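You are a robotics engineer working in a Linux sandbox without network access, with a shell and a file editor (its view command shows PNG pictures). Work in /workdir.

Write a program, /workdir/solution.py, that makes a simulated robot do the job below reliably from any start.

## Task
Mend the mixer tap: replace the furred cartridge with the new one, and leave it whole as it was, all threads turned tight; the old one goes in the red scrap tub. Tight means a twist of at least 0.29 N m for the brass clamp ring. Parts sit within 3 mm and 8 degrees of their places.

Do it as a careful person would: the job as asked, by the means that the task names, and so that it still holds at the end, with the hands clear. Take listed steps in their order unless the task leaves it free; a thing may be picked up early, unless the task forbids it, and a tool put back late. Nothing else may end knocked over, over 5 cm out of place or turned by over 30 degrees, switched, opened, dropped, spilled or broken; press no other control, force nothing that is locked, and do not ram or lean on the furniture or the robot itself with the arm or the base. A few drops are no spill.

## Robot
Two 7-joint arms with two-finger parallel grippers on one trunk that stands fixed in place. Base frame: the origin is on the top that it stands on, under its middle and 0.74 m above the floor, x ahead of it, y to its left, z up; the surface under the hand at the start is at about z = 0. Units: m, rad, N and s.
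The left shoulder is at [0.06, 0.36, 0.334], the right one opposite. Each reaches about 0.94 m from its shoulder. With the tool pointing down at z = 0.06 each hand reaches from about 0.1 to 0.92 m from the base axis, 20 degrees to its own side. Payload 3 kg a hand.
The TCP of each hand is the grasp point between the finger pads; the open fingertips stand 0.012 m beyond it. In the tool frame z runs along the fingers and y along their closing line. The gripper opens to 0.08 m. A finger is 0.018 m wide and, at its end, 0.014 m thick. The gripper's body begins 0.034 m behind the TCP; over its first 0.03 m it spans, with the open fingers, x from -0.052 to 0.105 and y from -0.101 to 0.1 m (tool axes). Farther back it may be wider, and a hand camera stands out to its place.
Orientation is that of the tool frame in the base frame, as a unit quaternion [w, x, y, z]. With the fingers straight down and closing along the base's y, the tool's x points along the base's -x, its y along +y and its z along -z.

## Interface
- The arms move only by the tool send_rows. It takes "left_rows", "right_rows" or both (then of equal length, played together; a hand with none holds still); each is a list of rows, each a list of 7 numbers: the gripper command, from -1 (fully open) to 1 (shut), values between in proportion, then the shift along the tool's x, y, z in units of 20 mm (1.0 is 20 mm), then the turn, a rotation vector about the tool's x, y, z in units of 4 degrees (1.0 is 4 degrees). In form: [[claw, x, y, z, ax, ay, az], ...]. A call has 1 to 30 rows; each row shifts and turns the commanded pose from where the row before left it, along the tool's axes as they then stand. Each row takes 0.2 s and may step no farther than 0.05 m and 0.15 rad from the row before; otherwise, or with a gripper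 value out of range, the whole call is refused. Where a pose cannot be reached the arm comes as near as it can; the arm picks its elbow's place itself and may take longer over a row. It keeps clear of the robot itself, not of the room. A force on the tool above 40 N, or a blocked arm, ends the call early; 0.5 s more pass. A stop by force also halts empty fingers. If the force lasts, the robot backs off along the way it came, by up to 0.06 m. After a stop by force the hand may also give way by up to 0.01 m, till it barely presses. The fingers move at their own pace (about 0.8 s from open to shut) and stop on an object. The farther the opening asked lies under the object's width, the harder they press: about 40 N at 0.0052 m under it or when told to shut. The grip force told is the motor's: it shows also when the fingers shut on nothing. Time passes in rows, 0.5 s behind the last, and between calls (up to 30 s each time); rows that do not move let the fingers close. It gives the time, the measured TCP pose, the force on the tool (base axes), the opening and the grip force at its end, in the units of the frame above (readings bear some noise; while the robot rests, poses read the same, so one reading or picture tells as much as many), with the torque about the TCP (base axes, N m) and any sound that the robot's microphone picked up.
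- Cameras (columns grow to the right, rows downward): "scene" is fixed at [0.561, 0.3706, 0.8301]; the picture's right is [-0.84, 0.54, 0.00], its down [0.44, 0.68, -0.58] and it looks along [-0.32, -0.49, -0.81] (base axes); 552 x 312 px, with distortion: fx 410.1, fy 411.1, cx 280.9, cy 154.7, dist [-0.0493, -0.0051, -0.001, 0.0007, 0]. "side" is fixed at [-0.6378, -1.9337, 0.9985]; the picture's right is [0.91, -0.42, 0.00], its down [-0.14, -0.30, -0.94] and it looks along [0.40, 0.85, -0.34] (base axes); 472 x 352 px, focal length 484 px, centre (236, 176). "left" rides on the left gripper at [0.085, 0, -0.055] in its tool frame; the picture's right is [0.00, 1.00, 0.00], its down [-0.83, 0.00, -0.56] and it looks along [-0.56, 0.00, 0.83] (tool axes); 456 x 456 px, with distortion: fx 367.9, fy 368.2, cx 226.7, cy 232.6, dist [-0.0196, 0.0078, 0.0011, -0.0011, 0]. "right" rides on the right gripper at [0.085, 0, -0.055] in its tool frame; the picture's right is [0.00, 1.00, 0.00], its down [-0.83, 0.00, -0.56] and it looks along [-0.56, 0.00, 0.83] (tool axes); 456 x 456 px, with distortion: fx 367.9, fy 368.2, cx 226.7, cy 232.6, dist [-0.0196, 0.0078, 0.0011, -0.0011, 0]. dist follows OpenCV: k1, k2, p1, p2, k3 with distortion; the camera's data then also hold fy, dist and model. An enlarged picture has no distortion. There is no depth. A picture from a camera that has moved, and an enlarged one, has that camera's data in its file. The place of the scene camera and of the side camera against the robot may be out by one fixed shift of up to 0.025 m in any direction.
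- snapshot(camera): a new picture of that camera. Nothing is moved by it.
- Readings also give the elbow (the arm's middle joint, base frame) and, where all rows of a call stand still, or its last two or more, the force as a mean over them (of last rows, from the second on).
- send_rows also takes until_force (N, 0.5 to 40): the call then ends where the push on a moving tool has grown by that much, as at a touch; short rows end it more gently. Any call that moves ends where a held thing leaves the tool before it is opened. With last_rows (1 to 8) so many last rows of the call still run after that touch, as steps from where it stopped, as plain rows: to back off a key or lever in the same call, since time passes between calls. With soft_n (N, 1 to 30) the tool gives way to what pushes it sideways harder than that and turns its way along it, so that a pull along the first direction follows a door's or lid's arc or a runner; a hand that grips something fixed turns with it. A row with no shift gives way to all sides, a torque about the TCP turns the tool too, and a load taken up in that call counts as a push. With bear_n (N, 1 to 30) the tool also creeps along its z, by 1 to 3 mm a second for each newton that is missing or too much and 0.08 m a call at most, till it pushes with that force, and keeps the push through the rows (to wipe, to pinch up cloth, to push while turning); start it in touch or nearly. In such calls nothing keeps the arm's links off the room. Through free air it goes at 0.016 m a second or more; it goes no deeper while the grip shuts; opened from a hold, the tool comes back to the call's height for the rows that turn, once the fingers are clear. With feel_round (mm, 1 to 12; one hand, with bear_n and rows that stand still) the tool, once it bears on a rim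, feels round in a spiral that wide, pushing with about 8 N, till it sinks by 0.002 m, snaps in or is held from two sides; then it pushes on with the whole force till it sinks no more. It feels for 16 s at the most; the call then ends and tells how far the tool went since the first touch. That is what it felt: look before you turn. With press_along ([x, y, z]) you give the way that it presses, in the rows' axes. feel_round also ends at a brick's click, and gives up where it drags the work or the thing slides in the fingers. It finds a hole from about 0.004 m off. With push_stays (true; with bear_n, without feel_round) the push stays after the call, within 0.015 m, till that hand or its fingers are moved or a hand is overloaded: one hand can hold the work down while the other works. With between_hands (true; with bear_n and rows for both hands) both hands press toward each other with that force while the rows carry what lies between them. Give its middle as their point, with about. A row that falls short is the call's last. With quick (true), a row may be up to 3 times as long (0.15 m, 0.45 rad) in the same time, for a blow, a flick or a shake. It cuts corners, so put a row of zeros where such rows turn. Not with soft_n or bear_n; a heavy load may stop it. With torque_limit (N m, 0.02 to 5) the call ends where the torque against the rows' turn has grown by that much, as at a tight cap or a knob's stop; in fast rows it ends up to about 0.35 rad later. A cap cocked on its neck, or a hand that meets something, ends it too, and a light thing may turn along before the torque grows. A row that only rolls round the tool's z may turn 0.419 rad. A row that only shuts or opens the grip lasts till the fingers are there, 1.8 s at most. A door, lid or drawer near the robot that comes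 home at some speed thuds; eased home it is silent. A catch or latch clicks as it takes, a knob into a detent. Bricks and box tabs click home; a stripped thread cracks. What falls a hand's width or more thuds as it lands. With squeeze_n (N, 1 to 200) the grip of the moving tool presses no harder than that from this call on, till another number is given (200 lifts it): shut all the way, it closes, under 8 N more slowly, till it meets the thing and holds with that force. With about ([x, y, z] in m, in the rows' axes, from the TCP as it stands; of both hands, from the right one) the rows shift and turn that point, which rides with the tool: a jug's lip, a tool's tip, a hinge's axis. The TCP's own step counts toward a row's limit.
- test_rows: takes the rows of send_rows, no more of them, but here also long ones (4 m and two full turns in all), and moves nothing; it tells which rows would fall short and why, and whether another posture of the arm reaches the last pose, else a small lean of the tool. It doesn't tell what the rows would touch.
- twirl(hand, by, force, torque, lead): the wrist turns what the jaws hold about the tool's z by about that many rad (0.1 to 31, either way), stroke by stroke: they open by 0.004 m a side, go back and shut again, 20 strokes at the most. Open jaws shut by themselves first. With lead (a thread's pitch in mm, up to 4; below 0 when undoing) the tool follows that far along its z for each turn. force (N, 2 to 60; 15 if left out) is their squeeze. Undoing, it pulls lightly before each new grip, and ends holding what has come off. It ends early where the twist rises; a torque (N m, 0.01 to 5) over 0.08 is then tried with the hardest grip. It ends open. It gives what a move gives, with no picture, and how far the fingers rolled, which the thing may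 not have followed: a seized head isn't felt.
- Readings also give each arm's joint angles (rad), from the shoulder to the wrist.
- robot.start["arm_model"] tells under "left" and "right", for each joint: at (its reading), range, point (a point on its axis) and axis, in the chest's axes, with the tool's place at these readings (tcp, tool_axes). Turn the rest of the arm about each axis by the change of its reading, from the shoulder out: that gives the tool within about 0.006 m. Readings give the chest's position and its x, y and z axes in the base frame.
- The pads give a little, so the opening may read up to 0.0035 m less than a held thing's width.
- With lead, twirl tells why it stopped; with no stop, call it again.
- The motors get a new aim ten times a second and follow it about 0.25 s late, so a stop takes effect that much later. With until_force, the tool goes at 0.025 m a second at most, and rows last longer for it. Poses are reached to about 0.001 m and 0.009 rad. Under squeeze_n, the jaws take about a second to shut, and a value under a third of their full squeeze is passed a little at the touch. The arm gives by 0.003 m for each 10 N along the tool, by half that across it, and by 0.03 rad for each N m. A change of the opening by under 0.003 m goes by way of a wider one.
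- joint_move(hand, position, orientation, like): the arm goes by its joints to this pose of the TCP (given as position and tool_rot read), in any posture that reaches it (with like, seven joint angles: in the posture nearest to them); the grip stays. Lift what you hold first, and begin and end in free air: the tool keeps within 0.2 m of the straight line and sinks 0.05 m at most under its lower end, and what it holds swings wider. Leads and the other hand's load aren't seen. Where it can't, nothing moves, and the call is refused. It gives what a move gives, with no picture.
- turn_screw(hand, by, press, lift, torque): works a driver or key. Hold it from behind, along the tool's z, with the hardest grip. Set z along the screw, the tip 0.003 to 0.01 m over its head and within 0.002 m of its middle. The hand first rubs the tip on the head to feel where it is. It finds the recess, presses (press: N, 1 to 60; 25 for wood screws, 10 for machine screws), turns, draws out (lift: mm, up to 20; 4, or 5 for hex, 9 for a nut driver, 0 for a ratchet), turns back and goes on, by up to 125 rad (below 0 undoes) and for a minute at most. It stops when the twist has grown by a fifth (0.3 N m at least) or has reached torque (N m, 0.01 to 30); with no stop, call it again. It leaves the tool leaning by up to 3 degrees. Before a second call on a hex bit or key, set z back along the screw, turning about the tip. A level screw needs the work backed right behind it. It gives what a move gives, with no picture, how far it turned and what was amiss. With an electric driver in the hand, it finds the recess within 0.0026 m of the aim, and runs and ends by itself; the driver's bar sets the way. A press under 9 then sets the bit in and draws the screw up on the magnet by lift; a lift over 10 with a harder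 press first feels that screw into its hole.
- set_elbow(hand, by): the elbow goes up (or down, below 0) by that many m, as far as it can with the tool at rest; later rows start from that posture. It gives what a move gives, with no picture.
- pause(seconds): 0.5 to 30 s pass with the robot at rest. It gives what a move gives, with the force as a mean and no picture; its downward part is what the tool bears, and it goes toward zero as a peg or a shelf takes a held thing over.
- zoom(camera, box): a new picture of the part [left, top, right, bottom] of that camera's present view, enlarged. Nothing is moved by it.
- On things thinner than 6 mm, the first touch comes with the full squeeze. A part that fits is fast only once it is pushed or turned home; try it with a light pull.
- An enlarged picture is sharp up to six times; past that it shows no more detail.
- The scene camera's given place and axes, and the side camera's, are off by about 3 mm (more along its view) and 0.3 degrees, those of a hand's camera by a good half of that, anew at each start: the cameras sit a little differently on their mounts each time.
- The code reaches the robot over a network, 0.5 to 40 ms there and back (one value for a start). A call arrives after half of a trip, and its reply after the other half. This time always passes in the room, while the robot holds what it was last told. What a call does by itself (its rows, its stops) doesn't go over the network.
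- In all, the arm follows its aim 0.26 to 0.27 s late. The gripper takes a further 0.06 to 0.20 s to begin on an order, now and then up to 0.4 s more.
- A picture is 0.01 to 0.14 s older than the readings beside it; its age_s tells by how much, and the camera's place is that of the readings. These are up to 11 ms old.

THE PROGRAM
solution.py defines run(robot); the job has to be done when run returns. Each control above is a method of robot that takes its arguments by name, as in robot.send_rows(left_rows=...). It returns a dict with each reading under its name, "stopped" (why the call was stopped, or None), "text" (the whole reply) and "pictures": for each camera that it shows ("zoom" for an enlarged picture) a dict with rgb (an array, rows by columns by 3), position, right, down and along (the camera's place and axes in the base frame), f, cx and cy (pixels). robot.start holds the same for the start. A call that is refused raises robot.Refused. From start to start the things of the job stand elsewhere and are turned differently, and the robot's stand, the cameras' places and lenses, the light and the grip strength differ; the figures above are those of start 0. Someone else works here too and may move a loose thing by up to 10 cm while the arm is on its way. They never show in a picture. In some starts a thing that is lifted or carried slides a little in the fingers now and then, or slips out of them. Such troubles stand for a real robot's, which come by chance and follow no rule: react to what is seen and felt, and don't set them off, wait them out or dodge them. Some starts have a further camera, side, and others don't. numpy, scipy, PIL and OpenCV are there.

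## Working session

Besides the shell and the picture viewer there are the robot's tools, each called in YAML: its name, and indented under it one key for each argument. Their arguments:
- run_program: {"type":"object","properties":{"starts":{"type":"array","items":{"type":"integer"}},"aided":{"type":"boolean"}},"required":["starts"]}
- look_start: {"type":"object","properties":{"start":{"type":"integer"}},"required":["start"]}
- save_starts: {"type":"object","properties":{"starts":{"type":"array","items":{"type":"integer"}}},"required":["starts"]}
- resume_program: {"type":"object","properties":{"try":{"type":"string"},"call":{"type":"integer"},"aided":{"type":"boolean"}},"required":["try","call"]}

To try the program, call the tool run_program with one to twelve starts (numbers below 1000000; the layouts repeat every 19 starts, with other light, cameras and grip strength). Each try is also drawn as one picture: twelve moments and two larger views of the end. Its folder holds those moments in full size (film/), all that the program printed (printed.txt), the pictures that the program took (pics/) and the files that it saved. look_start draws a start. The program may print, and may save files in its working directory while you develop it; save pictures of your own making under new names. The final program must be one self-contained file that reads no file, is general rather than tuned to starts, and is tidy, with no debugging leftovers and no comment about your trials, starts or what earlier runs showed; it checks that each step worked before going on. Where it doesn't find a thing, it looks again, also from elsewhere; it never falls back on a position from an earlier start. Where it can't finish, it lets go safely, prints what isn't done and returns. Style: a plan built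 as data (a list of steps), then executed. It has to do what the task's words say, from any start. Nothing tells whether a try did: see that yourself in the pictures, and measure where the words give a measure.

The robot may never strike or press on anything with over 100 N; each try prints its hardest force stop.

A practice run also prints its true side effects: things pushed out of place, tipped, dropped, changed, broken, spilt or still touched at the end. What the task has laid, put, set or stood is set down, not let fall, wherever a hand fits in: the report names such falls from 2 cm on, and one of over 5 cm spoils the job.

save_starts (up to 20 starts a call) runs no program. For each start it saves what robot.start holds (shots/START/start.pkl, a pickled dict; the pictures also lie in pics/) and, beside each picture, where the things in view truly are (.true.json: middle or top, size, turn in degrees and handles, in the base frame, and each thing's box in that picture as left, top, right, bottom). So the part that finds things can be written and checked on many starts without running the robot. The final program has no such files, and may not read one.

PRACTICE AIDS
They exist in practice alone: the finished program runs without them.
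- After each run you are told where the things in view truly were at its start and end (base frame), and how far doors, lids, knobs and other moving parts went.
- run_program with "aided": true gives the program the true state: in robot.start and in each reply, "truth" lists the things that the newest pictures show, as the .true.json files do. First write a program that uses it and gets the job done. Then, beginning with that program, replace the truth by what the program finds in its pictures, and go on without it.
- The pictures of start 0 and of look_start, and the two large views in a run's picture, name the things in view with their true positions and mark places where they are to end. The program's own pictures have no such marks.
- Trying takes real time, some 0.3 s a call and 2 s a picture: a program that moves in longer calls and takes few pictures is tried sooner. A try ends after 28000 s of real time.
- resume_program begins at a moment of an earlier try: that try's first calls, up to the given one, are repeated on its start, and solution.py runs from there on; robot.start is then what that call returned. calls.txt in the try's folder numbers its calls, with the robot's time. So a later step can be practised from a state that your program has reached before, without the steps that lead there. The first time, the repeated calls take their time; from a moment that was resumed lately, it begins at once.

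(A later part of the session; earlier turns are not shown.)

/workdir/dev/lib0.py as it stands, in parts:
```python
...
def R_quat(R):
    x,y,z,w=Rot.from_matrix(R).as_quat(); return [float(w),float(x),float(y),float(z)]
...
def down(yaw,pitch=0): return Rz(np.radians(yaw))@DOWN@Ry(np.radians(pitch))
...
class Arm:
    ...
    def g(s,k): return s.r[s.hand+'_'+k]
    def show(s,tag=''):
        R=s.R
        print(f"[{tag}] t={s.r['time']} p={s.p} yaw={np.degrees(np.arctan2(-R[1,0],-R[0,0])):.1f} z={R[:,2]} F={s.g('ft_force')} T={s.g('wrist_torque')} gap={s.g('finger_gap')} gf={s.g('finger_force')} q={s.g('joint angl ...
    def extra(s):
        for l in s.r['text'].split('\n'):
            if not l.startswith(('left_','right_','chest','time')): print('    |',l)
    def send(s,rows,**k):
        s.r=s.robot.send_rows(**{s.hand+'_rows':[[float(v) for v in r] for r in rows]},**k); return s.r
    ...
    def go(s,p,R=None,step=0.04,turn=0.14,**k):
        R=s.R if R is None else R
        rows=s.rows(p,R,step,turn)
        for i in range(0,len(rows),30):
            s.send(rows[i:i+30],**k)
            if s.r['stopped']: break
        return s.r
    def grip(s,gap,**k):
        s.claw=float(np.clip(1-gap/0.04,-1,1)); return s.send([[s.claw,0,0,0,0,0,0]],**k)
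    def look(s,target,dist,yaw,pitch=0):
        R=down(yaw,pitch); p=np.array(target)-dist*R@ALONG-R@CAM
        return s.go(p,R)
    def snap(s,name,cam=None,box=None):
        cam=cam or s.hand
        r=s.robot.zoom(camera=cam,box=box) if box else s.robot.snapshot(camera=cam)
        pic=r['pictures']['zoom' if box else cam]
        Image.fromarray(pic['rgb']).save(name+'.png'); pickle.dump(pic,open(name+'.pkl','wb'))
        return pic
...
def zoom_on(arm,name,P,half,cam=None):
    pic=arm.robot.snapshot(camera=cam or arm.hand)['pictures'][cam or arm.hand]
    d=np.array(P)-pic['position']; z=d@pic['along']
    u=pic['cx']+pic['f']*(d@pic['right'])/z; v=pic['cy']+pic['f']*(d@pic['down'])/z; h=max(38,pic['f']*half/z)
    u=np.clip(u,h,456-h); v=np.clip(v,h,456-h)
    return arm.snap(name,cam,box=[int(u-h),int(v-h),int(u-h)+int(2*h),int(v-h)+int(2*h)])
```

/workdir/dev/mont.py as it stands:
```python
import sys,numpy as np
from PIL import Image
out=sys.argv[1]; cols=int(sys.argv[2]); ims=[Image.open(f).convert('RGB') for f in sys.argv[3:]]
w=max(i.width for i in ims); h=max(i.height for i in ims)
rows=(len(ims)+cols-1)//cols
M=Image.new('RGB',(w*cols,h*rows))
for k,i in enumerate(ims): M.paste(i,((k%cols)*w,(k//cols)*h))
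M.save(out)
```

View /tmp/a.png

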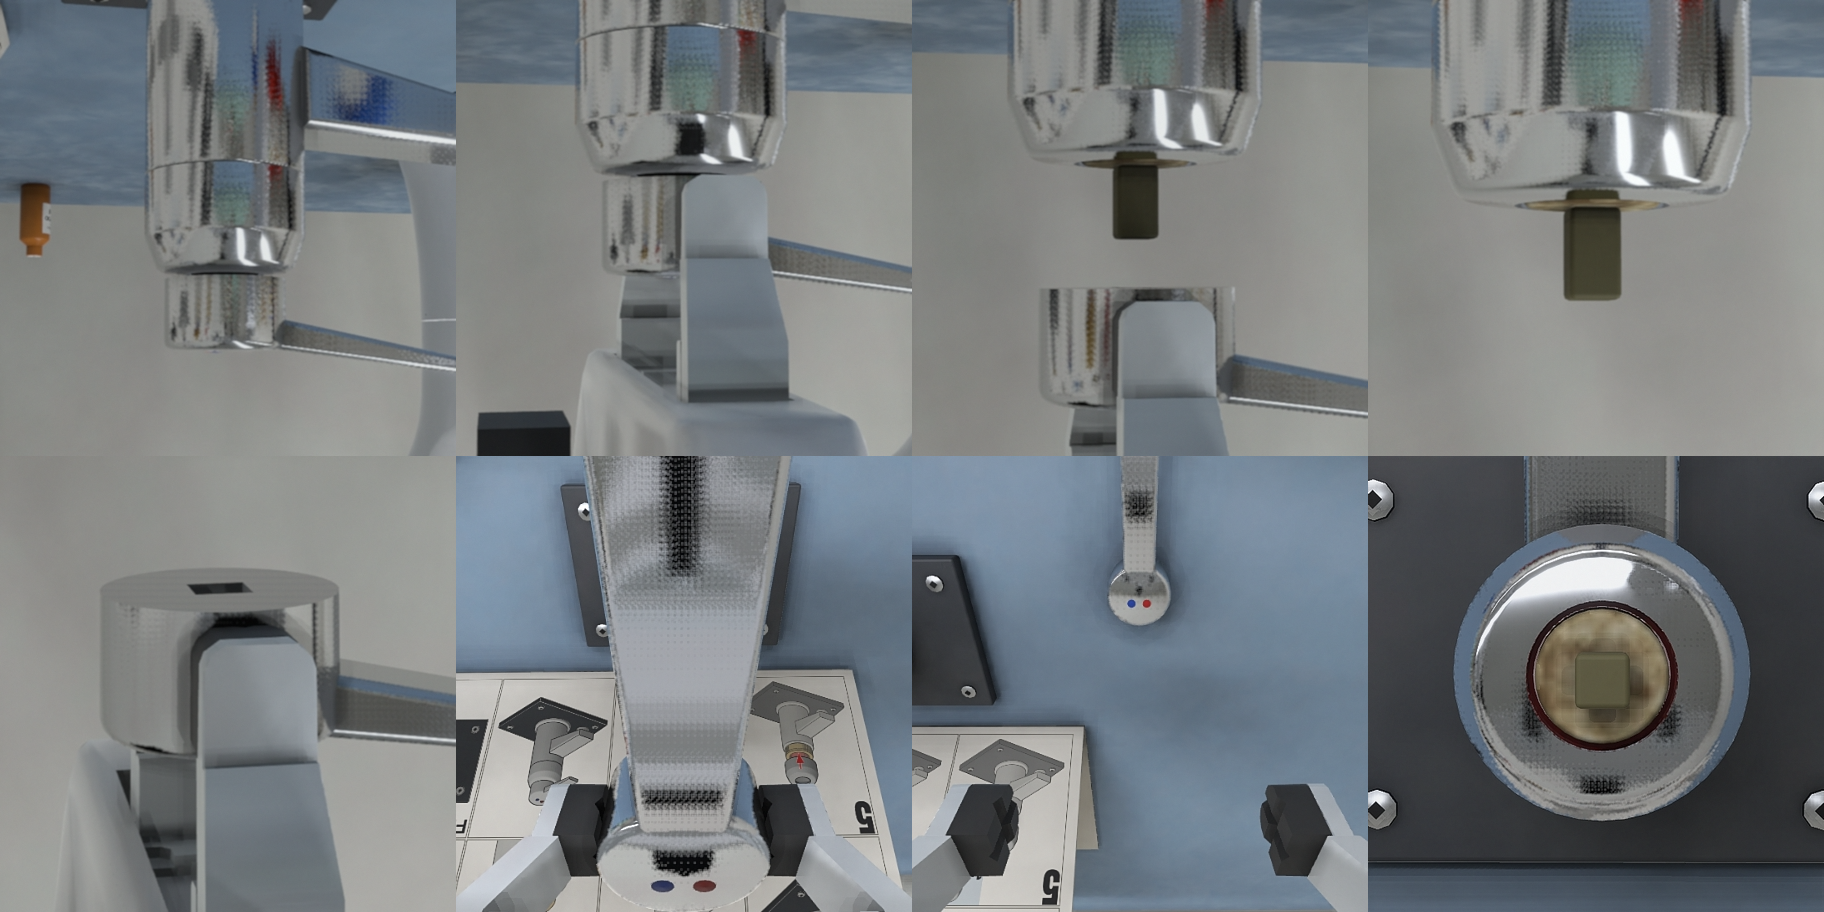

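```bash
cd /workdir; cat >> dev/lib0.py <<'EOF'
def settle(L,p,R,n=4,tol=0.0004):
    for i in range(n):
        L.go(p,R)
        if np.linalg.norm(L.p-p)<tol: break
def truth(L,names=None):
    for t in L.r.get('truth',[]):
        if 'centre' in t and t['name'] not in('leaflet','red scrap tub'): print('    truth',t['name'],t['centre'],t['size'],t['yaw'],t['tilt'],t['foot_top_z'])
Arm.extra=lambda s:[print('    |',l) for l in s.r['text'].split('\n') if not l.startswith(('left_','right_','chest','time','left joints','right joints'))]
EOF
cat > dev/e3.py <<'EOF'
def run(robot):
    L=Arm(robot,'left'); A=Arm(robot,'right')
    L.claw=-1
    L.r=robot.joint_move(hand='left',position=[0.34,0,0.26],orientation=R_quat(down(0)),like=[0.62,-0.1,0.29,2.5,0.05,0.76,0.86]); L.show('jm'); L.extra()
    L.grip(0.07)
    L.go([0.34,0,0.17],down(0),step=0.02); L.show('over')
    settle(L,[0.34,0,0.121],down(0)); L.show('at')
    L.r=robot.twirl(hand='left',by=-20,force=30,lead=-1.5); L.show('twirl'); L.extra(); print({k:v for k,v in L.r.items() if not k.startswith(('left_','right_','text','truth'))})
    zoom_on(A,'o1',[0.34,0,0.12],0.05); truth(L)
EOF
cat dev/lib0.py dev/e3.py > solution.py
```

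```text
(no output)
```

resume_program:
  try: "003_start0"
  call: 35
  aided: true

```text
start 0: the program ran to its end; ended at 51 s after 9 calls; force stops 0; side effects: mixer dome is still touched; picture: runs/004_start0/film.png
truly, at the start (base frame, m): new cartridge middle [0.245, -0.167, 0.036], turned 152.0 degrees; chrome dome middle [0.34, 0.0, 0.12], turned -90.0 degrees; mixer lever middle [0.306, 0.0, 0.155], turned -90.0 degrees; red scrap tub top [0.055, -0.16, 0.004], turned 96.0 degrees; leaflet middle [0.524, -0.058, 0.133], turned -90.0 degrees
truly, at the end (base frame, m): new cartridge middle [0.245, -0.167, 0.036], turned 152.0 degrees; chrome dome middle [0.34, 0.0, 0.12], turned -74.0 degrees; mixer lever middle [0.268, 0.201, 0.017], turned -90.0 degrees; furred cartridge middle [0.339, 0.0, 0.117], turned -90.0 degrees; leaflet middle [0.524, -0.058, 0.133], turned -90.0 degrees; red scrap tub middle [0.055, -0.16, 0.02], turned -84.0 degrees
[jm] t=34.2 p=[ 0.3401 -0.0002  0.2602] yaw=0.2 z=[-0.002 -0.002 -1.   ] F=[0.1, 0.3, 0.5] T=[-0.02, -0.04, 0.0] gap=0.0701 gf=0.0 q=[0.668, -0.182, 0.241, 2.471, 0.061, 0.848, 0.867] stop=None
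[over] t=36.5 p=[0.3394 0.0002 0.1695] yaw=-0.3 z=[-0.004 -0.002 -1.   ] F=[-0.3, -0.3, 0.7] T=[0.0, -0.01, 0.02] gap=0.0701 gf=0.0 q=[0.653, 0.009, 0.257, 2.541, 0.002, 0.592, 0.902] stop=None
[at] t=39.0 p=[ 0.3402 -0.0001  0.121 ] yaw=-0.2 z=[-0.006  0.002 -1.   ] F=[-0.8, -0.1, 0.3] T=[0.01, -0.02, -0.02] gap=0.0701 gf=0.0 q=[0.649, 0.141, 0.248, 2.545, -0.07, 0.466, 0.955] stop=None
[twirl] t=51.0 p=[0.3403 0.0001 0.1209] yaw=19.5 z=[-0.0062  0.001  -1.    ] F=[-0.2, 0.7, 0.4] T=[-0.01, -0.02, -0.02] gap=0.054 gf=40.2 q=[0.682, 0.14, 0.216, 2.545, -0.058, 0.463, 1.288] stop=it has come off its thread and is still held
    | heard: pop
    | fingers rolled: -0.332
    | strokes: 2
    | stopped: it has come off its thread and is still held
{'stopped': 'it has come off its thread and is still held', 'time': 51.0, 'chest position': [0.0001, 0.0001, 0.334], 'chest axes': [[1.0, 0.0, 0.0], [0.0, 1.0, 0.0], [0.0, 0.0, 1.0]], 'heard': 'pop', 'fingers rolled': -0.332, 'strokes': 2, 'pictures': {}}
    truth new cartridge [0.245, -0.167, 0.036] [0.035, 0.038, 0.072] 152.0 0 [0.0, 0.073]
    truth red stop ring [0.34, 0.0, 0.126] [0.035, 0.035, 0.009] -90.0 0 [0.121, 0.13]
    truth chrome dome [0.34, 0.0, 0.12] [0.054, 0.054, 0.034] -74.0 0 [0.103, 0.137]
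    truth mixer lever [0.268, 0.201, 0.017] [0.042, 0.109, 0.033] -90.0 0 [0.0, 0.033]
    truth furred cartridge [0.339, 0.0, 0.117] [0.035, 0.038, 0.072] -90.0 0 [0.081, 0.153]
```

```bash
cd /workdir; cat > dev/e4.py <<'EOF'
def run(robot):
    L=Arm(robot,'left'); A=Arm(robot,'right')
    L.claw=1
    for i in range(5):
        L.send([[1,0,0,-0.15,0,0,0]]); L.show('pull'); L.extra()
    L.go([0.34,0,0.2],step=0.01); L.show('up')
    zoom_on(A,'o1',[0.34,0,0.12],0.04); truth(L)
    zoom_on(A,'o2',[0.34,0,0.2],0.04); L.snap('held')
    L.go([0.34,0,0.27]); zoom_on(A,'o3',[0.34,0,0.26],0.04)
    L.go([0.4,-0.0,0.27],down(0));
    L.go([0.2,-0.02,0.2],down(0)); L.go([0.2,-0.02,0.03],down(0)); L.go([0.2,-0.02,0.0],down(0),until_force=4); L.show('down'); L.extra()
    L.grip(0.07); L.go([0.2,-0.02,0.2]); L.show('up'); L.snap('dome')
    L.look([0.34,0,0.13],0.2,0,30); L.show('top'); zoom_on(L,'top',[0.34,0,0.13],0.03)
    L.look([0.34,0,0.13],0.2,0,0); L.show('top'); zoom_on(L,'top2',[0.34,0,0.125],0.03)
    L.go([0.34,0,0.2],down(0)); L.grip(0.05)
    settle(L,[0.34,0,0.133],down(0)); L.show('at')
    zoom_on(A,'o4',[0.34,0,0.125],0.035)
    L.grip(0,squeeze_n=20); L.show('grip')
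    for i in range(6):
        L.send([[1,0,0,-0.1,0,0,0]]); L.show('pull'); L.extra()
    L.go([0.34,0,0.2],step=0.01); L.show('up')
    zoom_on(A,'o5',[0.34,0,0.125],0.035); L.snap('held2'); truth(L)
    zoom_on(A,'o6',[0.34,0,0.195],0.025)
    L.go([0.2,0.07,0.2],down(0)); L.go([0.2,0.07,0.03],down(0)); L.go([0.2,0.07,0.0],down(0),until_force=4); L.show('down'); L.extra()
    L.grip(0.06); L.go([0.2,0.07,0.2]); L.show('up'); zoom_on(L,'red',[0.2,0.07,0.0],0.03)
    L.look([0.34,0,0.13],0.2,0,30); L.show('top'); zoom_on(L,'top3',[0.34,0,0.13],0.03)
    L.look([0.34,0,0.13],0.2,0,0); L.show('top'); zoom_on(L,'top4',[0.34,0,0.125],0.03); truth(L)
EOF
cat dev/lib0.py dev/e4.py > solution.py
```

```text
(no output)
```

resume_program:
  try: "004_start0"
  call: 44
  aided: true

```text
start 0: the program ran to its end; ended at 93 s after 61 calls; force stops 1, the hardest at 40 N; side effects: none; picture: runs/005_start0/film.png
truly, at the start (base frame, m): new cartridge middle [0.245, -0.167, 0.036], turned 152.0 degrees; chrome dome middle [0.34, 0.0, 0.12], turned -90.0 degrees; mixer lever middle [0.306, 0.0, 0.155], turned -90.0 degrees; red scrap tub top [0.055, -0.16, 0.004], turned 96.0 degrees; leaflet middle [0.524, -0.058, 0.133], turned -90.0 degrees
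truly, at the end (base frame, m): new cartridge middle [0.245, -0.167, 0.036], turned 152.0 degrees; red stop ring middle [0.2, 0.071, 0.005], turned -90.0 degrees; brass clamp ring middle [0.34, 0.0, 0.113], turned -90.0 degrees; chrome dome middle [0.2, -0.019, 0.017], turned -90.0 degrees; mixer lever middle [0.268, 0.201, 0.017], turned -90.0 degrees; furred cartridge middle [0.339, 0.0, 0.117], turned -90.0 degrees; leaflet middle [0.524, -0.058, 0.133], turned -90.0 degrees; red scrap tub middle [0.055, -0.16, 0.02], turned -84.0 degrees
75, 0.36, 2.546, -0.042, 0.522, 0.937] stop=None
    | stops so far: 1, the hardest at 40 N
[up] t=81.8 p=[0.3389 0.0004 0.2004] yaw=0.1 z=[-0.004 -0.004 -1.   ] F=[-0.3, -0.3, -0.3] T=[0.0, -0.02, -0.01] gap=0.0346 gf=18.3 q=[0.543, -0.07, 0.37, 2.529, 0.051, 0.675, 0.874] stop=None
    truth new cartridge [0.245, -0.167, 0.036] [0.035, 0.038, 0.072] 152.0 0 [0.0, 0.073]
    truth red stop ring [0.339, 0.0, 0.192] [0.035, 0.035, 0.009] -90.0 0 [0.188, 0.197]
    truth brass clamp ring [0.34, 0.0, 0.113] [0.047, 0.047, 0.016] -90.0 0 [0.105, 0.121]
    truth chrome dome [0.2, -0.019, 0.017] [0.054, 0.054, 0.034] -90.0 0 [0.0, 0.034]
    truth mixer lever [0.268, 0.201, 0.017] [0.042, 0.109, 0.033] -90.0 0 [0.0, 0.033]
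    truth furred cartridge [0.339, 0.0, 0.117] [0.035, 0.038, 0.072] -90.0 0 [0.081, 0.153]
[down] t=86.9 p=[0.2001 0.071  0.0125] yaw=-0.3 z=[-0.    -0.002 -1.   ] F=[0.0, 0.0, -0.2] T=[0.01, -0.01, 0.0] gap=0.0346 gf=18.2 q=[1.075, 0.326, -0.089, 2.866, -0.527, -0.059, 1.513] stop=stopped in row 1 (left hand): the force on the tool changed by as much as was asked; the commanded pose now lies on the row's line, as far along as the tool got
    | stops so far: 1, the hardest at 40 N
    | stopped in row 1 (left hand): the force on the tool changed by as much as was asked; the commanded pose now lies on the row's line, as far along as the tool got
[up] t=89.9 p=[0.2013 0.0694 0.1978] yaw=-0.1 z=[ 0.004 -0.002 -1.   ] F=[0.3, 0.5, 0.3] T=[-0.02, 0.0, 0.0] gap=0.0601 gf=0.0 q=[0.801, -0.496, 0.379, 2.93, 0.276, 0.693, 0.923] stop=None
[top] t=91.6 p=[ 0.3717 -0.0031  0.2383] yaw=0.4 z=[-0.5041  0.0047 -0.8637] F=[-0.4, 0.0, -0.7] T=[-0.01, -0.04, 0.02] gap=0.0601 gf=0.1 q=[0.621, 0.138, 0.117, 2.126, 0.337, 1.304, 0.583] stop=None
[top] t=93.2 p=[ 0.3109 -0.      0.2422] yaw=-0.2 z=[ 0.004 -0.002 -1.   ] F=[0.2, -1.1, -0.1] T=[0.01, 0.0, 0.03] gap=0.0601 gf=0.1 q=[0.709, -0.202, 0.255, 2.546, 0.07, 0.791, 0.906] stop=None
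    truth new cartridge [0.245, -0.167, 0.036] [0.035, 0.038, 0.072] 152.0 0 [0.0, 0.073]
    truth red stop ring [0.2, 0.071, 0.005] [0.035, 0.035, 0.009] -90.0 0 [0.0, 0.009]
    truth brass clamp ring [0.34, 0.0, 0.113] [0.047, 0.047, 0.016] -90.0 0 [0.105, 0.121]
    truth chrome dome [0.2, -0.019, 0.017] [0.054, 0.054, 0.034] -90.0 0 [0.0, 0.034]
    truth mixer lever [0.268, 0.201, 0.017] [0.042, 0.109, 0.033] -90.0 0 [0.0, 0.033]
    truth furred cartridge [0.339, 0.0, 0.117] [0.035, 0.038, 0.072] -90.0 0 [0.081, 0.153]
```

```bash
cd /workdir/runs/005_start0; grep -v -e "joints allow" -e "truth" -e "so far" printed.txt | sed 's/q=\[[^]]*\]//' | cut -c1-230 | head -26; python3 /workdir/dev/mont.py /tmp/a.png 4 o1.png o2.png held.png dome.png top.png top2.png o4.png o5.png o6.png held2.png top3.png top4.png
```

```text
[pull] t=50.3 p=[0.3397 0.0004 0.1242] yaw=1.7 z=[-0.002 -0.    -1.   ] F=[-0.3, -0.2, -0.2] T=[0.01, -0.02, 0.01] gap=0.0537 gf=40.0  stop=None
[pull] t=51.0 p=[0.3399 0.0003 0.1274] yaw=1.7 z=[-0.002 -0.    -1.   ] F=[-1.0, -0.2, -0.2] T=[0.02, -0.01, 0.02] gap=0.0537 gf=40.1  stop=None
[pull] t=51.8 p=[0.3399 0.0004 0.13  ] yaw=1.7 z=[-0.002 -0.    -1.   ] F=[-1.1, 0.1, -0.1] T=[-0.02, 0.02, 0.0] gap=0.0537 gf=38.8  stop=None
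[pull] t=52.6 p=[0.34   0.0004 0.1332] yaw=1.7 z=[-0.002 -0.    -1.   ] F=[-0.7, -0.6, -0.7] T=[0.0, -0.01, 0.02] gap=0.0537 gf=39.3  stop=None
[pull] t=53.3 p=[0.3399 0.0003 0.1366] yaw=1.7 z=[-0.002 -0.    -1.   ] F=[0.1, 0.2, -0.5] T=[0.0, 0.02, -0.01] gap=0.0537 gf=40.1  stop=None
[up] t=55.3 p=[0.3402 0.0011 0.2009] yaw=1.7 z=[-0.002 -0.    -1.   ] F=[-1.7, 0.0, 0.0] T=[-0.03, -0.04, -0.01] gap=0.0537 gf=39.6  stop=None
[down] t=62.5 p=[ 0.2001 -0.0203  0.0489] yaw=0.2 z=[-0.     0.002 -1.   ] F=[-0.6, -0.2, 0.0] T=[0.0, -0.04, -0.01] gap=0.0536 gf=39.5  stop=stopped in row 1 (left hand): the force on the tool changed by as much as was asked; the
    | stopped in row 1 (left hand): the force on the tool changed by as much as was asked; the commanded pose now lies on the row's line, as far along as the tool got
[up] t=64.8 p=[ 0.1991 -0.0202  0.199 ] yaw=0.3 z=[-0.006  0.004 -1.   ] F=[0.1, 0.3, 0.3] T=[0.02, -0.02, 0.0] gap=0.0695 gf=0.1  stop=None
[top] t=66.5 p=[0.3724 0.0007 0.2408] yaw=-0.3 z=[-0.5019  0.001  -0.8649] F=[0.4, 0.0, -0.2] T=[0.04, 0.04, 0.0] gap=0.0695 gf=0.1  stop=None
[top] t=68.1 p=[ 0.3119 -0.0006  0.2407] yaw=0.3 z=[ 0.008  0.002 -1.   ] F=[0.4, -0.2, -0.3] T=[-0.02, 0.0, 0.01] gap=0.0695 gf=0.1  stop=None
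[at] t=73.7 p=[ 0.3396 -0.0001  0.1336] yaw=-0.0 z=[ 0.     0.002 -1.   ] F=[0.4, 0.3, 0.2] T=[0.02, -0.02, -0.01] gap=0.0495 gf=0.1  stop=None
[grip] t=75.4 p=[0.3401 0.0002 0.1339] yaw=0.1 z=[-0.004 -0.004 -1.   ] F=[0.2, 0.3, 0.4] T=[0.01, -0.01, 0.02] gap=0.0346 gf=18.6  stop=None
[pull] t=76.2 p=[0.3398 0.0002 0.1353] yaw=0.1 z=[-0.004 -0.004 -1.   ] F=[0.1, 0.8, 0.8] T=[0.01, 0.02, 0.01] gap=0.0346 gf=18.6  stop=None
[pull] t=77.0 p=[0.3399 0.0001 0.1376] yaw=0.1 z=[-0.004 -0.004 -1.   ] F=[-0.2, -0.1, -0.1] T=[-0.02, -0.03, 0.01] gap=0.0346 gf=18.4  stop=None
[pull] t=77.7 p=[0.3401 0.     0.1397] yaw=0.1 z=[-0.004 -0.004 -1.   ] F=[0.1, 0.2, 0.3] T=[-0.02, -0.05, 0.03] gap=0.0346 gf=18.7  stop=None
[pull] t=78.5 p=[0.3401 0.0001 0.1416] yaw=0.1 z=[-0.004 -0.004 -1.   ] F=[0.5, -0.1, 0.8] T=[0.02, 0.03, 0.0] gap=0.0346 gf=18.1  stop=None
[pull] t=79.2 p=[ 0.3401 -0.      0.1436] yaw=0.1 z=[-0.004 -0.004 -1.   ] F=[0.1, 0.4, -0.6] T=[-0.03, -0.02, -0.02] gap=0.0346 gf=18.6  stop=None
[pull] t=80.0 p=[ 0.3407 -0.0002  0.1456] yaw=0.1 z=[-0.004 -0.004 -1.   ] F=[-1.7, -0.4, 0.3] T=[0.01, -0.04, -0.01] gap=0.0346 gf=18.0  stop=None
[up] t=81.8 p=[0.3389 0.0004 0.2004] yaw=0.1 z=[-0.004 -0.004 -1.   ] F=[-0.3, -0.3, -0.3] T=[0.0, -0.02, -0.01] gap=0.0346 gf=18.3  stop=None
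[down] t=86.9 p=[0.2001 0.071  0.0125] yaw=-0.3 z=[-0.    -0.002 -1.   ] F=[0.0, 0.0, -0.2] T=[0.01, -0.01, 0.0] gap=0.0346 gf=18.2  stop=stopped in row 1 (left hand): the force on the tool changed by as much as was asked; the com
    | stopped in row 1 (left hand): the force on the tool changed by as much as was asked; the commanded pose now lies on the row's line, as far along as the tool got
[up] t=89.9 p=[0.2013 0.0694 0.1978] yaw=-0.1 z=[ 0.004 -0.002 -1.   ] F=[0.3, 0.5, 0.3] T=[-0.02, 0.0, 0.0] gap=0.0601 gf=0.0  stop=None
[top] t=91.6 p=[ 0.3717 -0.0031  0.2383] yaw=0.4 z=[-0.5041  0.0047 -0.8637] F=[-0.4, 0.0, -0.7] T=[-0.01, -0.04, 0.02] gap=0.0601 gf=0.1  stop=None
[top] t=93.2 p=[ 0.3109 -0.      0.2422] yaw=-0.2 z=[ 0.004 -0.002 -1.   ] F=[0.2, -1.1, -0.1] T=[0.01, 0.0, 0.03] gap=0.0601 gf=0.1  stop=None
```

View /tmp/a.png

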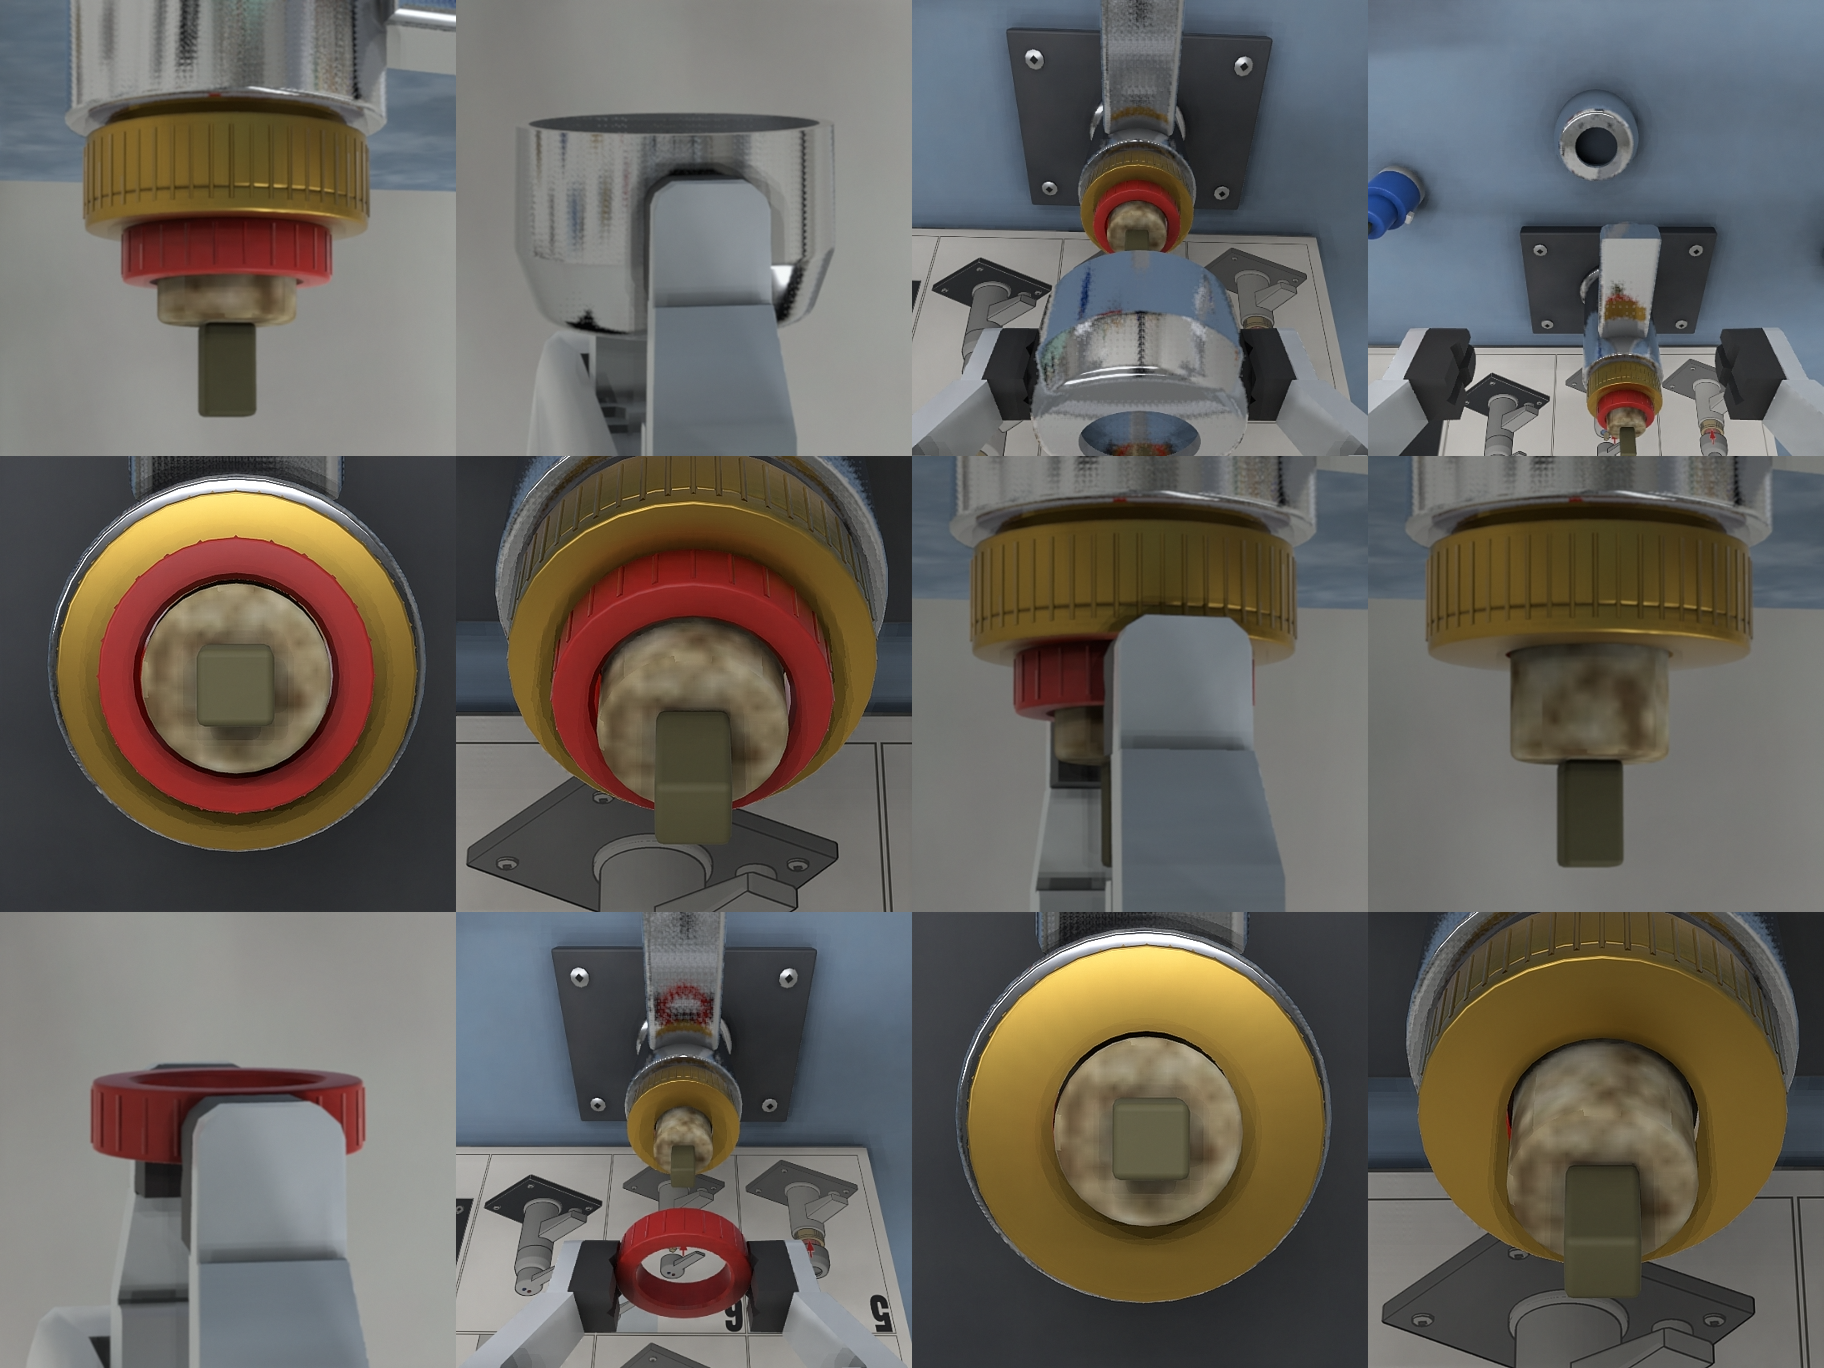

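```bash
cd /workdir; tail -2 runs/005_start0/calls.txt; cat > dev/e5.py <<'EOF'
def run(robot):
    L=Arm(robot,'left'); A=Arm(robot,'right')
    L.grip(0.06,squeeze_n=200)
    L.go([0.34,0,0.18],down(0)); L.go([0.34,0,0.14],down(0),step=0.01)
    settle(L,[0.34,0,0.122],down(0)); L.show('at')
    L.grip(0); L.show('grip')
    for k in range(6):
        L.send([[1,0,0,0,0,0,-1]]); L.show('turn'); L.extra()
    L.grip(0.056); L.go(L.p,down(0)); zoom_on(A,'o1',[0.34,0,0.12],0.04); truth(L)
    for k in range(5):
        L.r=robot.twirl(hand='left',by=-3.14,force=30,lead=-1.5); L.show('twirl'); L.extra()
        L.r=robot.snapshot(camera='left'); truth(L)
        if 'come off' in (L.r['stopped'] or '') or L.g('finger_force')>5: break
    zoom_on(A,'o2',[0.34,0,0.12],0.04)
EOF
cat dev/lib0.py dev/e5.py > solution.py
```

```text
104 93.2 s snapshot
105 93.3 s zoom
```

resume_program:
  try: "005_start0"
  call: 105
  aided: true

```text
start 0: the program crashed; ended at 129 s after 19 calls; force stops 1, the hardest at 40 N; side effects: none; picture: runs/006_start0/film.png
truly, at the start (base frame, m): new cartridge middle [0.245, -0.167, 0.036], turned 152.0 degrees; chrome dome middle [0.34, 0.0, 0.12], turned -90.0 degrees; mixer lever middle [0.306, 0.0, 0.155], turned -90.0 degrees; red scrap tub top [0.055, -0.16, 0.004], turned 96.0 degrees; leaflet middle [0.524, -0.058, 0.133], turned -90.0 degrees
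truly, at the end (base frame, m): new cartridge middle [0.245, -0.167, 0.036], turned 152.0 degrees; red stop ring middle [0.199, 0.071, 0.005], turned -90.0 degrees; brass clamp ring middle [0.34, 0.0, 0.114], turned 114.0 degrees; chrome dome middle [0.202, -0.01, 0.017], turned -89.0 degrees; mixer lever middle [0.268, 0.201, 0.017], turned -90.0 degrees; furred cartridge middle [0.339, 0.0, 0.117], turned -90.0 degrees; leaflet middle [0.524, -0.058, 0.133], turned -90.0 degrees; red scrap tub middle [0.055, -0.16, 0.02], turned -84.0 degrees
77, 0.459, 1.246] stop=None
    | stops so far: 1, the hardest at 40 N
[turn] t=104.8 p=[0.34   0.0001 0.122 ] yaw=19.8 z=[ 0.0056  0.003  -1.    ] F=[1.9, 2.5, -2.3] T=[-0.12, 0.03, -0.04] gap=0.0471 gf=39.6 q=[0.705, 0.134, 0.197, 2.55, -0.075, 0.459, 1.312] stop=None
    | stops so far: 1, the hardest at 40 N
[turn] t=105.6 p=[0.34   0.0001 0.122 ] yaw=23.7 z=[ 0.0055  0.0032 -1.    ] F=[2.3, 2.3, -1.3] T=[-0.02, -0.12, -0.02] gap=0.0471 gf=40.1 q=[0.71, 0.134, 0.192, 2.548, -0.073, 0.459, 1.377] stop=None
    | stops so far: 1, the hardest at 40 N
    truth new cartridge [0.245, -0.167, 0.036] [0.035, 0.038, 0.072] 152.0 0 [0.0, 0.073]
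    truth red stop ring [0.199, 0.071, 0.005] [0.035, 0.035, 0.009] -90.0 0 [0.0, 0.009]
    truth brass clamp ring [0.34, 0.0, 0.114] [0.047, 0.047, 0.016] -66.0 0 [0.106, 0.122]
    truth chrome dome [0.202, -0.01, 0.017] [0.054, 0.054, 0.034] -89.0 0 [0.0, 0.034]
    truth mixer lever [0.268, 0.201, 0.017] [0.042, 0.109, 0.033] -90.0 0 [0.0, 0.033]
    truth furred cartridge [0.339, 0.0, 0.117] [0.035, 0.038, 0.072] -90.0 0 [0.081, 0.154]
[twirl] t=129.0 p=[0.3399 0.0002 0.1226] yaw=0.2 z=[-0.002  -0.012  -0.9999] F=[0.2, 0.2, -0.5] T=[-0.02, 0.04, -0.01] gap=0.0727 gf=0.2 q=[0.627, 0.133, 0.271, 2.555, -0.061, 0.452, 0.953] stop=None
    | stops so far: 1, the hardest at 40 N
    | fingers rolled: -3.142
    | strokes: 2
    truth new cartridge [0.245, -0.167, 0.036] [0.035, 0.038, 0.072] 152.0 0 [0.0, 0.073]
    truth red stop ring [0.199, 0.071, 0.005] [0.035, 0.035, 0.009] -90.0 0 [0.0, 0.009]
    truth brass clamp ring [0.34, 0.0, 0.114] [0.047, 0.047, 0.016] 114.0 0 [0.106, 0.122]
    truth chrome dome [0.202, -0.01, 0.017] [0.054, 0.054, 0.034] -89.0 0 [0.0, 0.034]
    truth mixer lever [0.268, 0.201, 0.017] [0.042, 0.109, 0.033] -90.0 0 [0.0, 0.033]
    truth furred cartridge [0.339, 0.0, 0.117] [0.035, 0.038, 0.072] -90.0 0 [0.081, 0.154]
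Traceback (most recent call last):
  File "solution.py", line 88, in run
    if 'come off' in (L.r['stopped'] or '') or L.g('finger_force')>5: break
                                               ~~~^^^^^^^^^^^^^^^^
  File "solution.py", line 22, in g
    def g(s,k): return s.r[s.hand+'_'+k]
                       ~~~^^^^^^^^^^^^^^
KeyError: 'left_finger_force'
```

```bash
cd /workdir; grep -v -e "joints allow" -e "truth" -e "so far" runs/006_start0/printed.txt | sed 's/q=\[[^]]*\]//' | cut -c1-230 | head -8; tail -3 runs/006_start0/calls.txt; cat > dev/e5.py <<'EOF'
def tr(robot,name):
    for t in robot.snapshot(camera='left')['truth']:
        if name in t['name']: print('    truth',t['name'],t['centre'],t['yaw'],t['tilt'],t['foot_top_z'])
def run(robot):
    L=Arm(robot,'left'); A=Arm(robot,'right')
    for k in range(8):
        L.r=robot.twirl(hand='left',by=-3.14,force=30,lead=-1.5); L.show('twirl'); L.extra()
        tr(robot,'brass')
        if 'come off' in (L.r['stopped'] or '') or L.g('finger_force')>5: break
    zoom_on(A,'o2',[0.34,0,0.12],0.04)
    L.claw=1
    for i in range(5):
        L.send([[1,0,0,-0.15,0,0,0]]); L.show('pull'); L.extra()
    L.go([0.34,0,0.2],step=0.01); L.show('up'); tr(robot,'brass')
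    zoom_on(A,'o3',[0.34,0,0.12],0.035); zoom_on(A,'o4',[0.34,0,0.195],0.035); L.snap('held')
    L.go([0.34,0,0.26],down(0)); zoom_on(A,'o5',[0.34,0,0.255],0.035);
    L.go([0.27,0.13,0.2],down(0)); L.go([0.21,0.14,0.2],down(0)); L.go([0.21,0.14,0.03],down(0)); L.go([0.21,0.14,0.0],down(0),until_force=4); L.show('down'); L.extra()
    L.grip(0.065); L.go([0.21,0.14,0.2]); L.show('up')
    L.look([0.34,0,0.13],0.2,0,30); L.show('top'); zoom_on(L,'top3',[0.34,0,0.12],0.03)
    L.look([0.34,0,0.13],0.2,0,0); L.show('top'); zoom_on(L,'top4',[0.34,0,0.115],0.03)
    L.go([0.34,0,0.2],down(0)); L.grip(0.04)
    settle(L,[0.34,0,0.131],down(0)); L.show('at')
    L.grip(0); L.show('grip')
    for i in range(8):
        L.send([[1,0,0,-0.15,0,0,0]]); L.show('pull'); L.extra()
    L.go([0.34,0,0.22],step=0.01); L.show('up'); tr(robot,'furred'); L.snap('held2')
    zoom_on(A,'o6',[0.34,0,0.2],0.045); zoom_on(A,'o7',[0.34,0,0.11],0.035)
EOF
cat dev/lib0.py dev/e5.py > solution.py
```

```text
[at] t=98.6 p=[ 0.34   -0.0001  0.1219] yaw=-0.2 z=[ 0.008 -0.    -1.   ] F=[-0.4, 0.5, -0.5] T=[-0.01, 0.03, 0.02] gap=0.0602 gf=0.0  stop=None
[grip] t=100.1 p=[0.34   0.0001 0.1219] yaw=-0.2 z=[ 0.008 -0.    -1.   ] F=[-1.5, 1.6, 2.7] T=[-0.07, -0.18, 0.0] gap=0.0471 gf=39.8  stop=None
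[turn] t=101.0 p=[0.34   0.0001 0.1219] yaw=3.9 z=[ 0.006   0.0002 -1.    ] F=[1.5, -2.3, -0.4] T=[-0.13, 0.02, -0.05] gap=0.0471 gf=39.8  stop=None
[turn] t=102.5 p=[0.34   0.0001 0.1219] yaw=8.0 z=[ 0.008   0.0006 -1.    ] F=[0.4, -0.2, -0.7] T=[0.14, 0.08, 0.04] gap=0.0471 gf=39.7  stop=None
[turn] t=103.3 p=[0.34   0.0001 0.122 ] yaw=11.8 z=[ 0.006   0.0006 -1.    ] F=[1.9, 1.4, -1.8] T=[0.24, 0.01, 0.01] gap=0.0471 gf=39.5  stop=None
[turn] t=104.1 p=[0.34   0.0001 0.122 ] yaw=15.9 z=[ 0.0077  0.0031 -1.    ] F=[2.2, 2.3, -1.3] T=[0.14, -0.05, 0.02] gap=0.0471 gf=39.7  stop=None
[turn] t=104.8 p=[0.34   0.0001 0.122 ] yaw=19.8 z=[ 0.0056  0.003  -1.    ] F=[1.9, 2.5, -2.3] T=[-0.12, 0.03, -0.04] gap=0.0471 gf=39.6  stop=None
[turn] t=105.6 p=[0.34   0.0001 0.122 ] yaw=23.7 z=[ 0.0055  0.0032 -1.    ] F=[2.3, 2.3, -1.3] T=[-0.02, -0.12, -0.02] gap=0.0471 gf=40.1  stop=None
122 108.8 s zoom
123 129.0 s twirl
124 129.1 s snapshot
```

resume_program:
  try: "006_start0"
  call: 123
  aided: true

```text
start 0: the program ran to its end; ended at 286 s after 63 calls; force stops 0; side effects: mixer furred is still touched; picture: runs/007_start0/film.png
truly, at the start (base frame, m): new cartridge middle [0.245, -0.167, 0.036], turned 152.0 degrees; chrome dome middle [0.34, 0.0, 0.12], turned -90.0 degrees; mixer lever middle [0.306, 0.0, 0.155], turned -90.0 degrees; red scrap tub top [0.055, -0.16, 0.004], turned 96.0 degrees; leaflet middle [0.524, -0.058, 0.133], turned -90.0 degrees
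truly, at the end (base frame, m): new cartridge middle [0.245, -0.167, 0.036], turned 152.0 degrees; red stop ring middle [0.199, 0.071, 0.005], turned -90.0 degrees; brass clamp ring middle [0.211, 0.139, 0.008], turned 117.0 degrees; chrome dome middle [0.202, -0.01, 0.017], turned -89.0 degrees; mixer lever middle [0.268, 0.202, 0.017], turned -92.0 degrees; furred cartridge middle [0.339, -0.001, 0.206], turned -90.0 degrees; red scrap tub top [0.055, -0.16, 0.004], turned 96.0 degrees; leaflet middle [0.524, -0.058, 0.133], turned -90.0 degrees; red scrap tub middle [0.055, -0.16, 0.02], turned -84.0 degrees
.01] gap=0.0399 gf=0.1 q=[-0.78, -0.703, 1.768, 2.463, 1.033, 0.834, 0.201] stop=None
[grip] t=277.6 p=[ 0.3402 -0.0007  0.1311] yaw=-0.1 z=[-0.002 -0.002 -1.   ] F=[-0.6, 0.5, 0.5] T=[0.02, -0.02, -0.01] gap=0.0229 gf=40.1 q=[-0.778, -0.703, 1.765, 2.463, 1.031, 0.836, 0.201] stop=None
[pull] t=278.4 p=[ 0.3402 -0.0007  0.134 ] yaw=-0.1 z=[-0.002 -0.002 -1.   ] F=[0.8, 0.3, -0.6] T=[0.01, -0.01, 0.04] gap=0.0229 gf=40.5 q=[-0.768, -0.7, 1.752, 2.464, 1.025, 0.84, 0.206] stop=None
    | stops so far: 1, the hardest at 40 N
[pull] t=279.1 p=[ 0.3404 -0.0004  0.1362] yaw=-0.1 z=[-0.002 -0.002 -1.   ] F=[0.0, 0.4, -0.4] T=[0.0, 0.0, -0.01] gap=0.0229 gf=39.9 q=[-0.763, -0.7, 1.744, 2.464, 1.018, 0.843, 0.208] stop=None
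    | stops so far: 1, the hardest at 40 N
[pull] t=279.9 p=[ 0.3402 -0.0006  0.1395] yaw=-0.1 z=[-0.002 -0.002 -1.   ] F=[-0.2, 0.0, -1.1] T=[0.0, -0.03, 0.01] gap=0.0229 gf=40.3 q=[-0.752, -0.696, 1.731, 2.464, 1.011, 0.85, 0.213] stop=None
    | stops so far: 1, the hardest at 40 N
[pull] t=280.6 p=[ 0.3404 -0.0006  0.1423] yaw=-0.1 z=[-0.002 -0.002 -1.   ] F=[0.5, 0.6, -1.5] T=[0.01, -0.01, 0.03] gap=0.0229 gf=39.8 q=[-0.745, -0.696, 1.719, 2.464, 1.004, 0.853, 0.216] stop=None
    | stops so far: 1, the hardest at 40 N
[pull] t=281.4 p=[0.3396 0.0001 0.1454] yaw=-0.1 z=[-0.002 -0.002 -1.   ] F=[0.4, 0.7, 0.4] T=[0.02, -0.01, 0.02] gap=0.0229 gf=40.2 q=[-0.731, -0.693, 1.705, 2.468, 0.997, 0.859, 0.222] stop=None
    | stops so far: 1, the hardest at 40 N
[pull] t=282.2 p=[ 0.3395 -0.0001  0.1484] yaw=-0.1 z=[-0.002 -0.002 -1.   ] F=[-0.5, -0.4, -0.7] T=[0.01, -0.02, -0.01] gap=0.0229 gf=39.5 q=[-0.723, -0.693, 1.693, 2.47, 0.99, 0.864, 0.225] stop=None
    | stops so far: 1, the hardest at 40 N
[pull] t=282.9 p=[ 0.3397 -0.0005  0.1518] yaw=-0.1 z=[-0.002 -0.002 -1.   ] F=[-0.1, 0.4, -0.6] T=[-0.05, 0.02, 0.0] gap=0.0229 gf=40.5 q=[-0.714, -0.691, 1.681, 2.468, 0.983, 0.869, 0.23] stop=None
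    | stops so far: 1, the hardest at 40 N
[pull] t=283.7 p=[ 0.34   -0.0002  0.1556] yaw=-0.1 z=[-0.002 -0.002 -1.   ] F=[0.5, 0.0, -0.7] T=[0.0, 0.02, 0.01] gap=0.0229 gf=40.1 q=[-0.703, -0.689, 1.665, 2.468, 0.974, 0.878, 0.234] stop=None
    | stops so far: 1, the hardest at 40 N
[up] t=285.7 p=[ 0.3402 -0.0009  0.2197] yaw=-0.1 z=[-0.002  0.    -1.   ] F=[-0.3, -0.4, -0.9] T=[-0.02, -0.01, -0.02] gap=0.0229 gf=40.1 q=[-0.545, -0.698, 1.429, 2.445, 0.85, 1.016, 0.298] stop=None
    truth furred cartridge [0.339, -0.001, 0.206] -90.0 0 [0.17, 0.242]
```

```bash
cd /workdir/runs/007_start0; grep -v -e "joints allow"  -e "so far" printed.txt | sed 's/q=\[[^]]*\]//' | cut -c1-200 | grep -v pull | head -32; tail -1 calls.txt; python3 /workdir/dev/mont.py /tmp/a.png 3 o3.png o5.png top3.png top4.png o6.png o7.png
```

```text
[twirl] t=149.4 p=[ 0.3398 -0.0009  0.1234] yaw=0.3 z=[ 0.004  0.    -1.   ] F=[0.0, 0.4, 0.4] T=[0.01, 0.0, 0.0] gap=0.073 gf=0.0  stop=None
    | fingers rolled: -3.142
    | strokes: 2
    truth brass clamp ring [0.34, 0.0, 0.115] -65.0 0 [0.107, 0.123]
[twirl] t=170.0 p=[ 0.3395 -0.0003  0.1238] yaw=0.2 z=[ 0.006  0.006 -1.   ] F=[0.1, 0.1, -0.4] T=[0.0, 0.01, 0.0] gap=0.0718 gf=0.0  stop=None
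    | fingers rolled: -3.142
    | strokes: 2
    truth brass clamp ring [0.34, 0.0, 0.116] 115.0 0 [0.108, 0.124]
[twirl] t=190.4 p=[ 0.3396 -0.0003  0.1243] yaw=-0.0 z=[ 0.008   0.014  -0.9999] F=[0.5, -0.7, -0.1] T=[0.0, 0.01, -0.01] gap=0.0726 gf=0.1  stop=None
    | fingers rolled: -3.142
    | strokes: 2
    truth brass clamp ring [0.34, 0.0, 0.117] -64.0 0 [0.109, 0.125]
[twirl] t=211.0 p=[ 0.3396 -0.0001  0.1245] yaw=0.1 z=[ 0.002   0.012  -0.9999] F=[0.1, -0.3, -1.0] T=[0.0, 0.01, -0.01] gap=0.0725 gf=0.1  stop=None
    | fingers rolled: -3.142
    | strokes: 2
    truth brass clamp ring [0.34, 0.0, 0.117] 117.0 0 [0.109, 0.125]
[twirl] t=232.4 p=[ 0.34   -0.      0.1256] yaw=-0.0 z=[ 0.      0.016  -0.9999] F=[-0.6, -0.4, -0.6] T=[-0.02, 0.01, 0.03] gap=0.0721 gf=0.1  stop=None
    | fingers rolled: -3.142
    | strokes: 2
    truth brass clamp ring [0.34, 0.0, 0.118] -62.0 0 [0.11, 0.126]
[twirl] t=250.9 p=[0.3397 0.     0.1316] yaw=0.3 z=[-0.008   0.012  -0.9999] F=[0.0, 0.1, -0.3] T=[0.03, 0.03, -0.01] gap=0.0473 gf=27.1  stop=it has come off its thread and is still held
    | fingers rolled: -3.142
    | strokes: 2
    | stopped: it has come off its thread and is still held
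    truth brass clamp ring [0.34, 0.0, 0.123] 117.0 1 [0.115, 0.132]
[up] t=256.8 p=[ 0.3397 -0.0003  0.2002] yaw=0.3 z=[-0.008   0.012  -0.9999] F=[0.9, 0.7, -1.0] T=[0.0, -0.01, 0.01] gap=0.0471 gf=39.8  stop=None
    truth brass clamp ring [0.34, 0.0, 0.192] 117.0 1 [0.183, 0.201]
[down] t=264.6 p=[0.21   0.1395 0.0163] yaw=-0.1 z=[ 0.     0.002 -1.   ] F=[0.9, -0.5, -0.4] T=[0.04, 0.02, 0.01] gap=0.0471 gf=39.5  stop=stopped in row 1 (left hand): the force on the tool changed 
    | stopped in row 1 (left hand): the force on the tool changed by as much as was asked; the commanded pose now lies on the row's line, as far along as the tool got
[up] t=267.3 p=[0.2103 0.1416 0.2015] yaw=-0.0 z=[ 0.  0. -1.] F=[0.1, -0.1, -0.2] T=[0.03, 0.03, 0.02] gap=0.0653 gf=0.1  stop=None
[top] t=269.3 p=[ 0.3706 -0.0005  0.2395] yaw=0.2 z=[-0.4969  0.0014 -0.8678] F=[0.4, 0.3, 0.3] T=[0.0, 0.01, 0.0] gap=0.0653 gf=0.1  stop=None
[top] t=271.0 p=[ 0.3138 -0.0012  0.2405] yaw=-0.0 z=[ 0.    -0.004 -1.   ] F=[-0.2, 0.2, -0.6] T=[-0.01, -0.03, 0.01] gap=0.0653 gf=0.1  stop=None
186 286.3 s zoom
```

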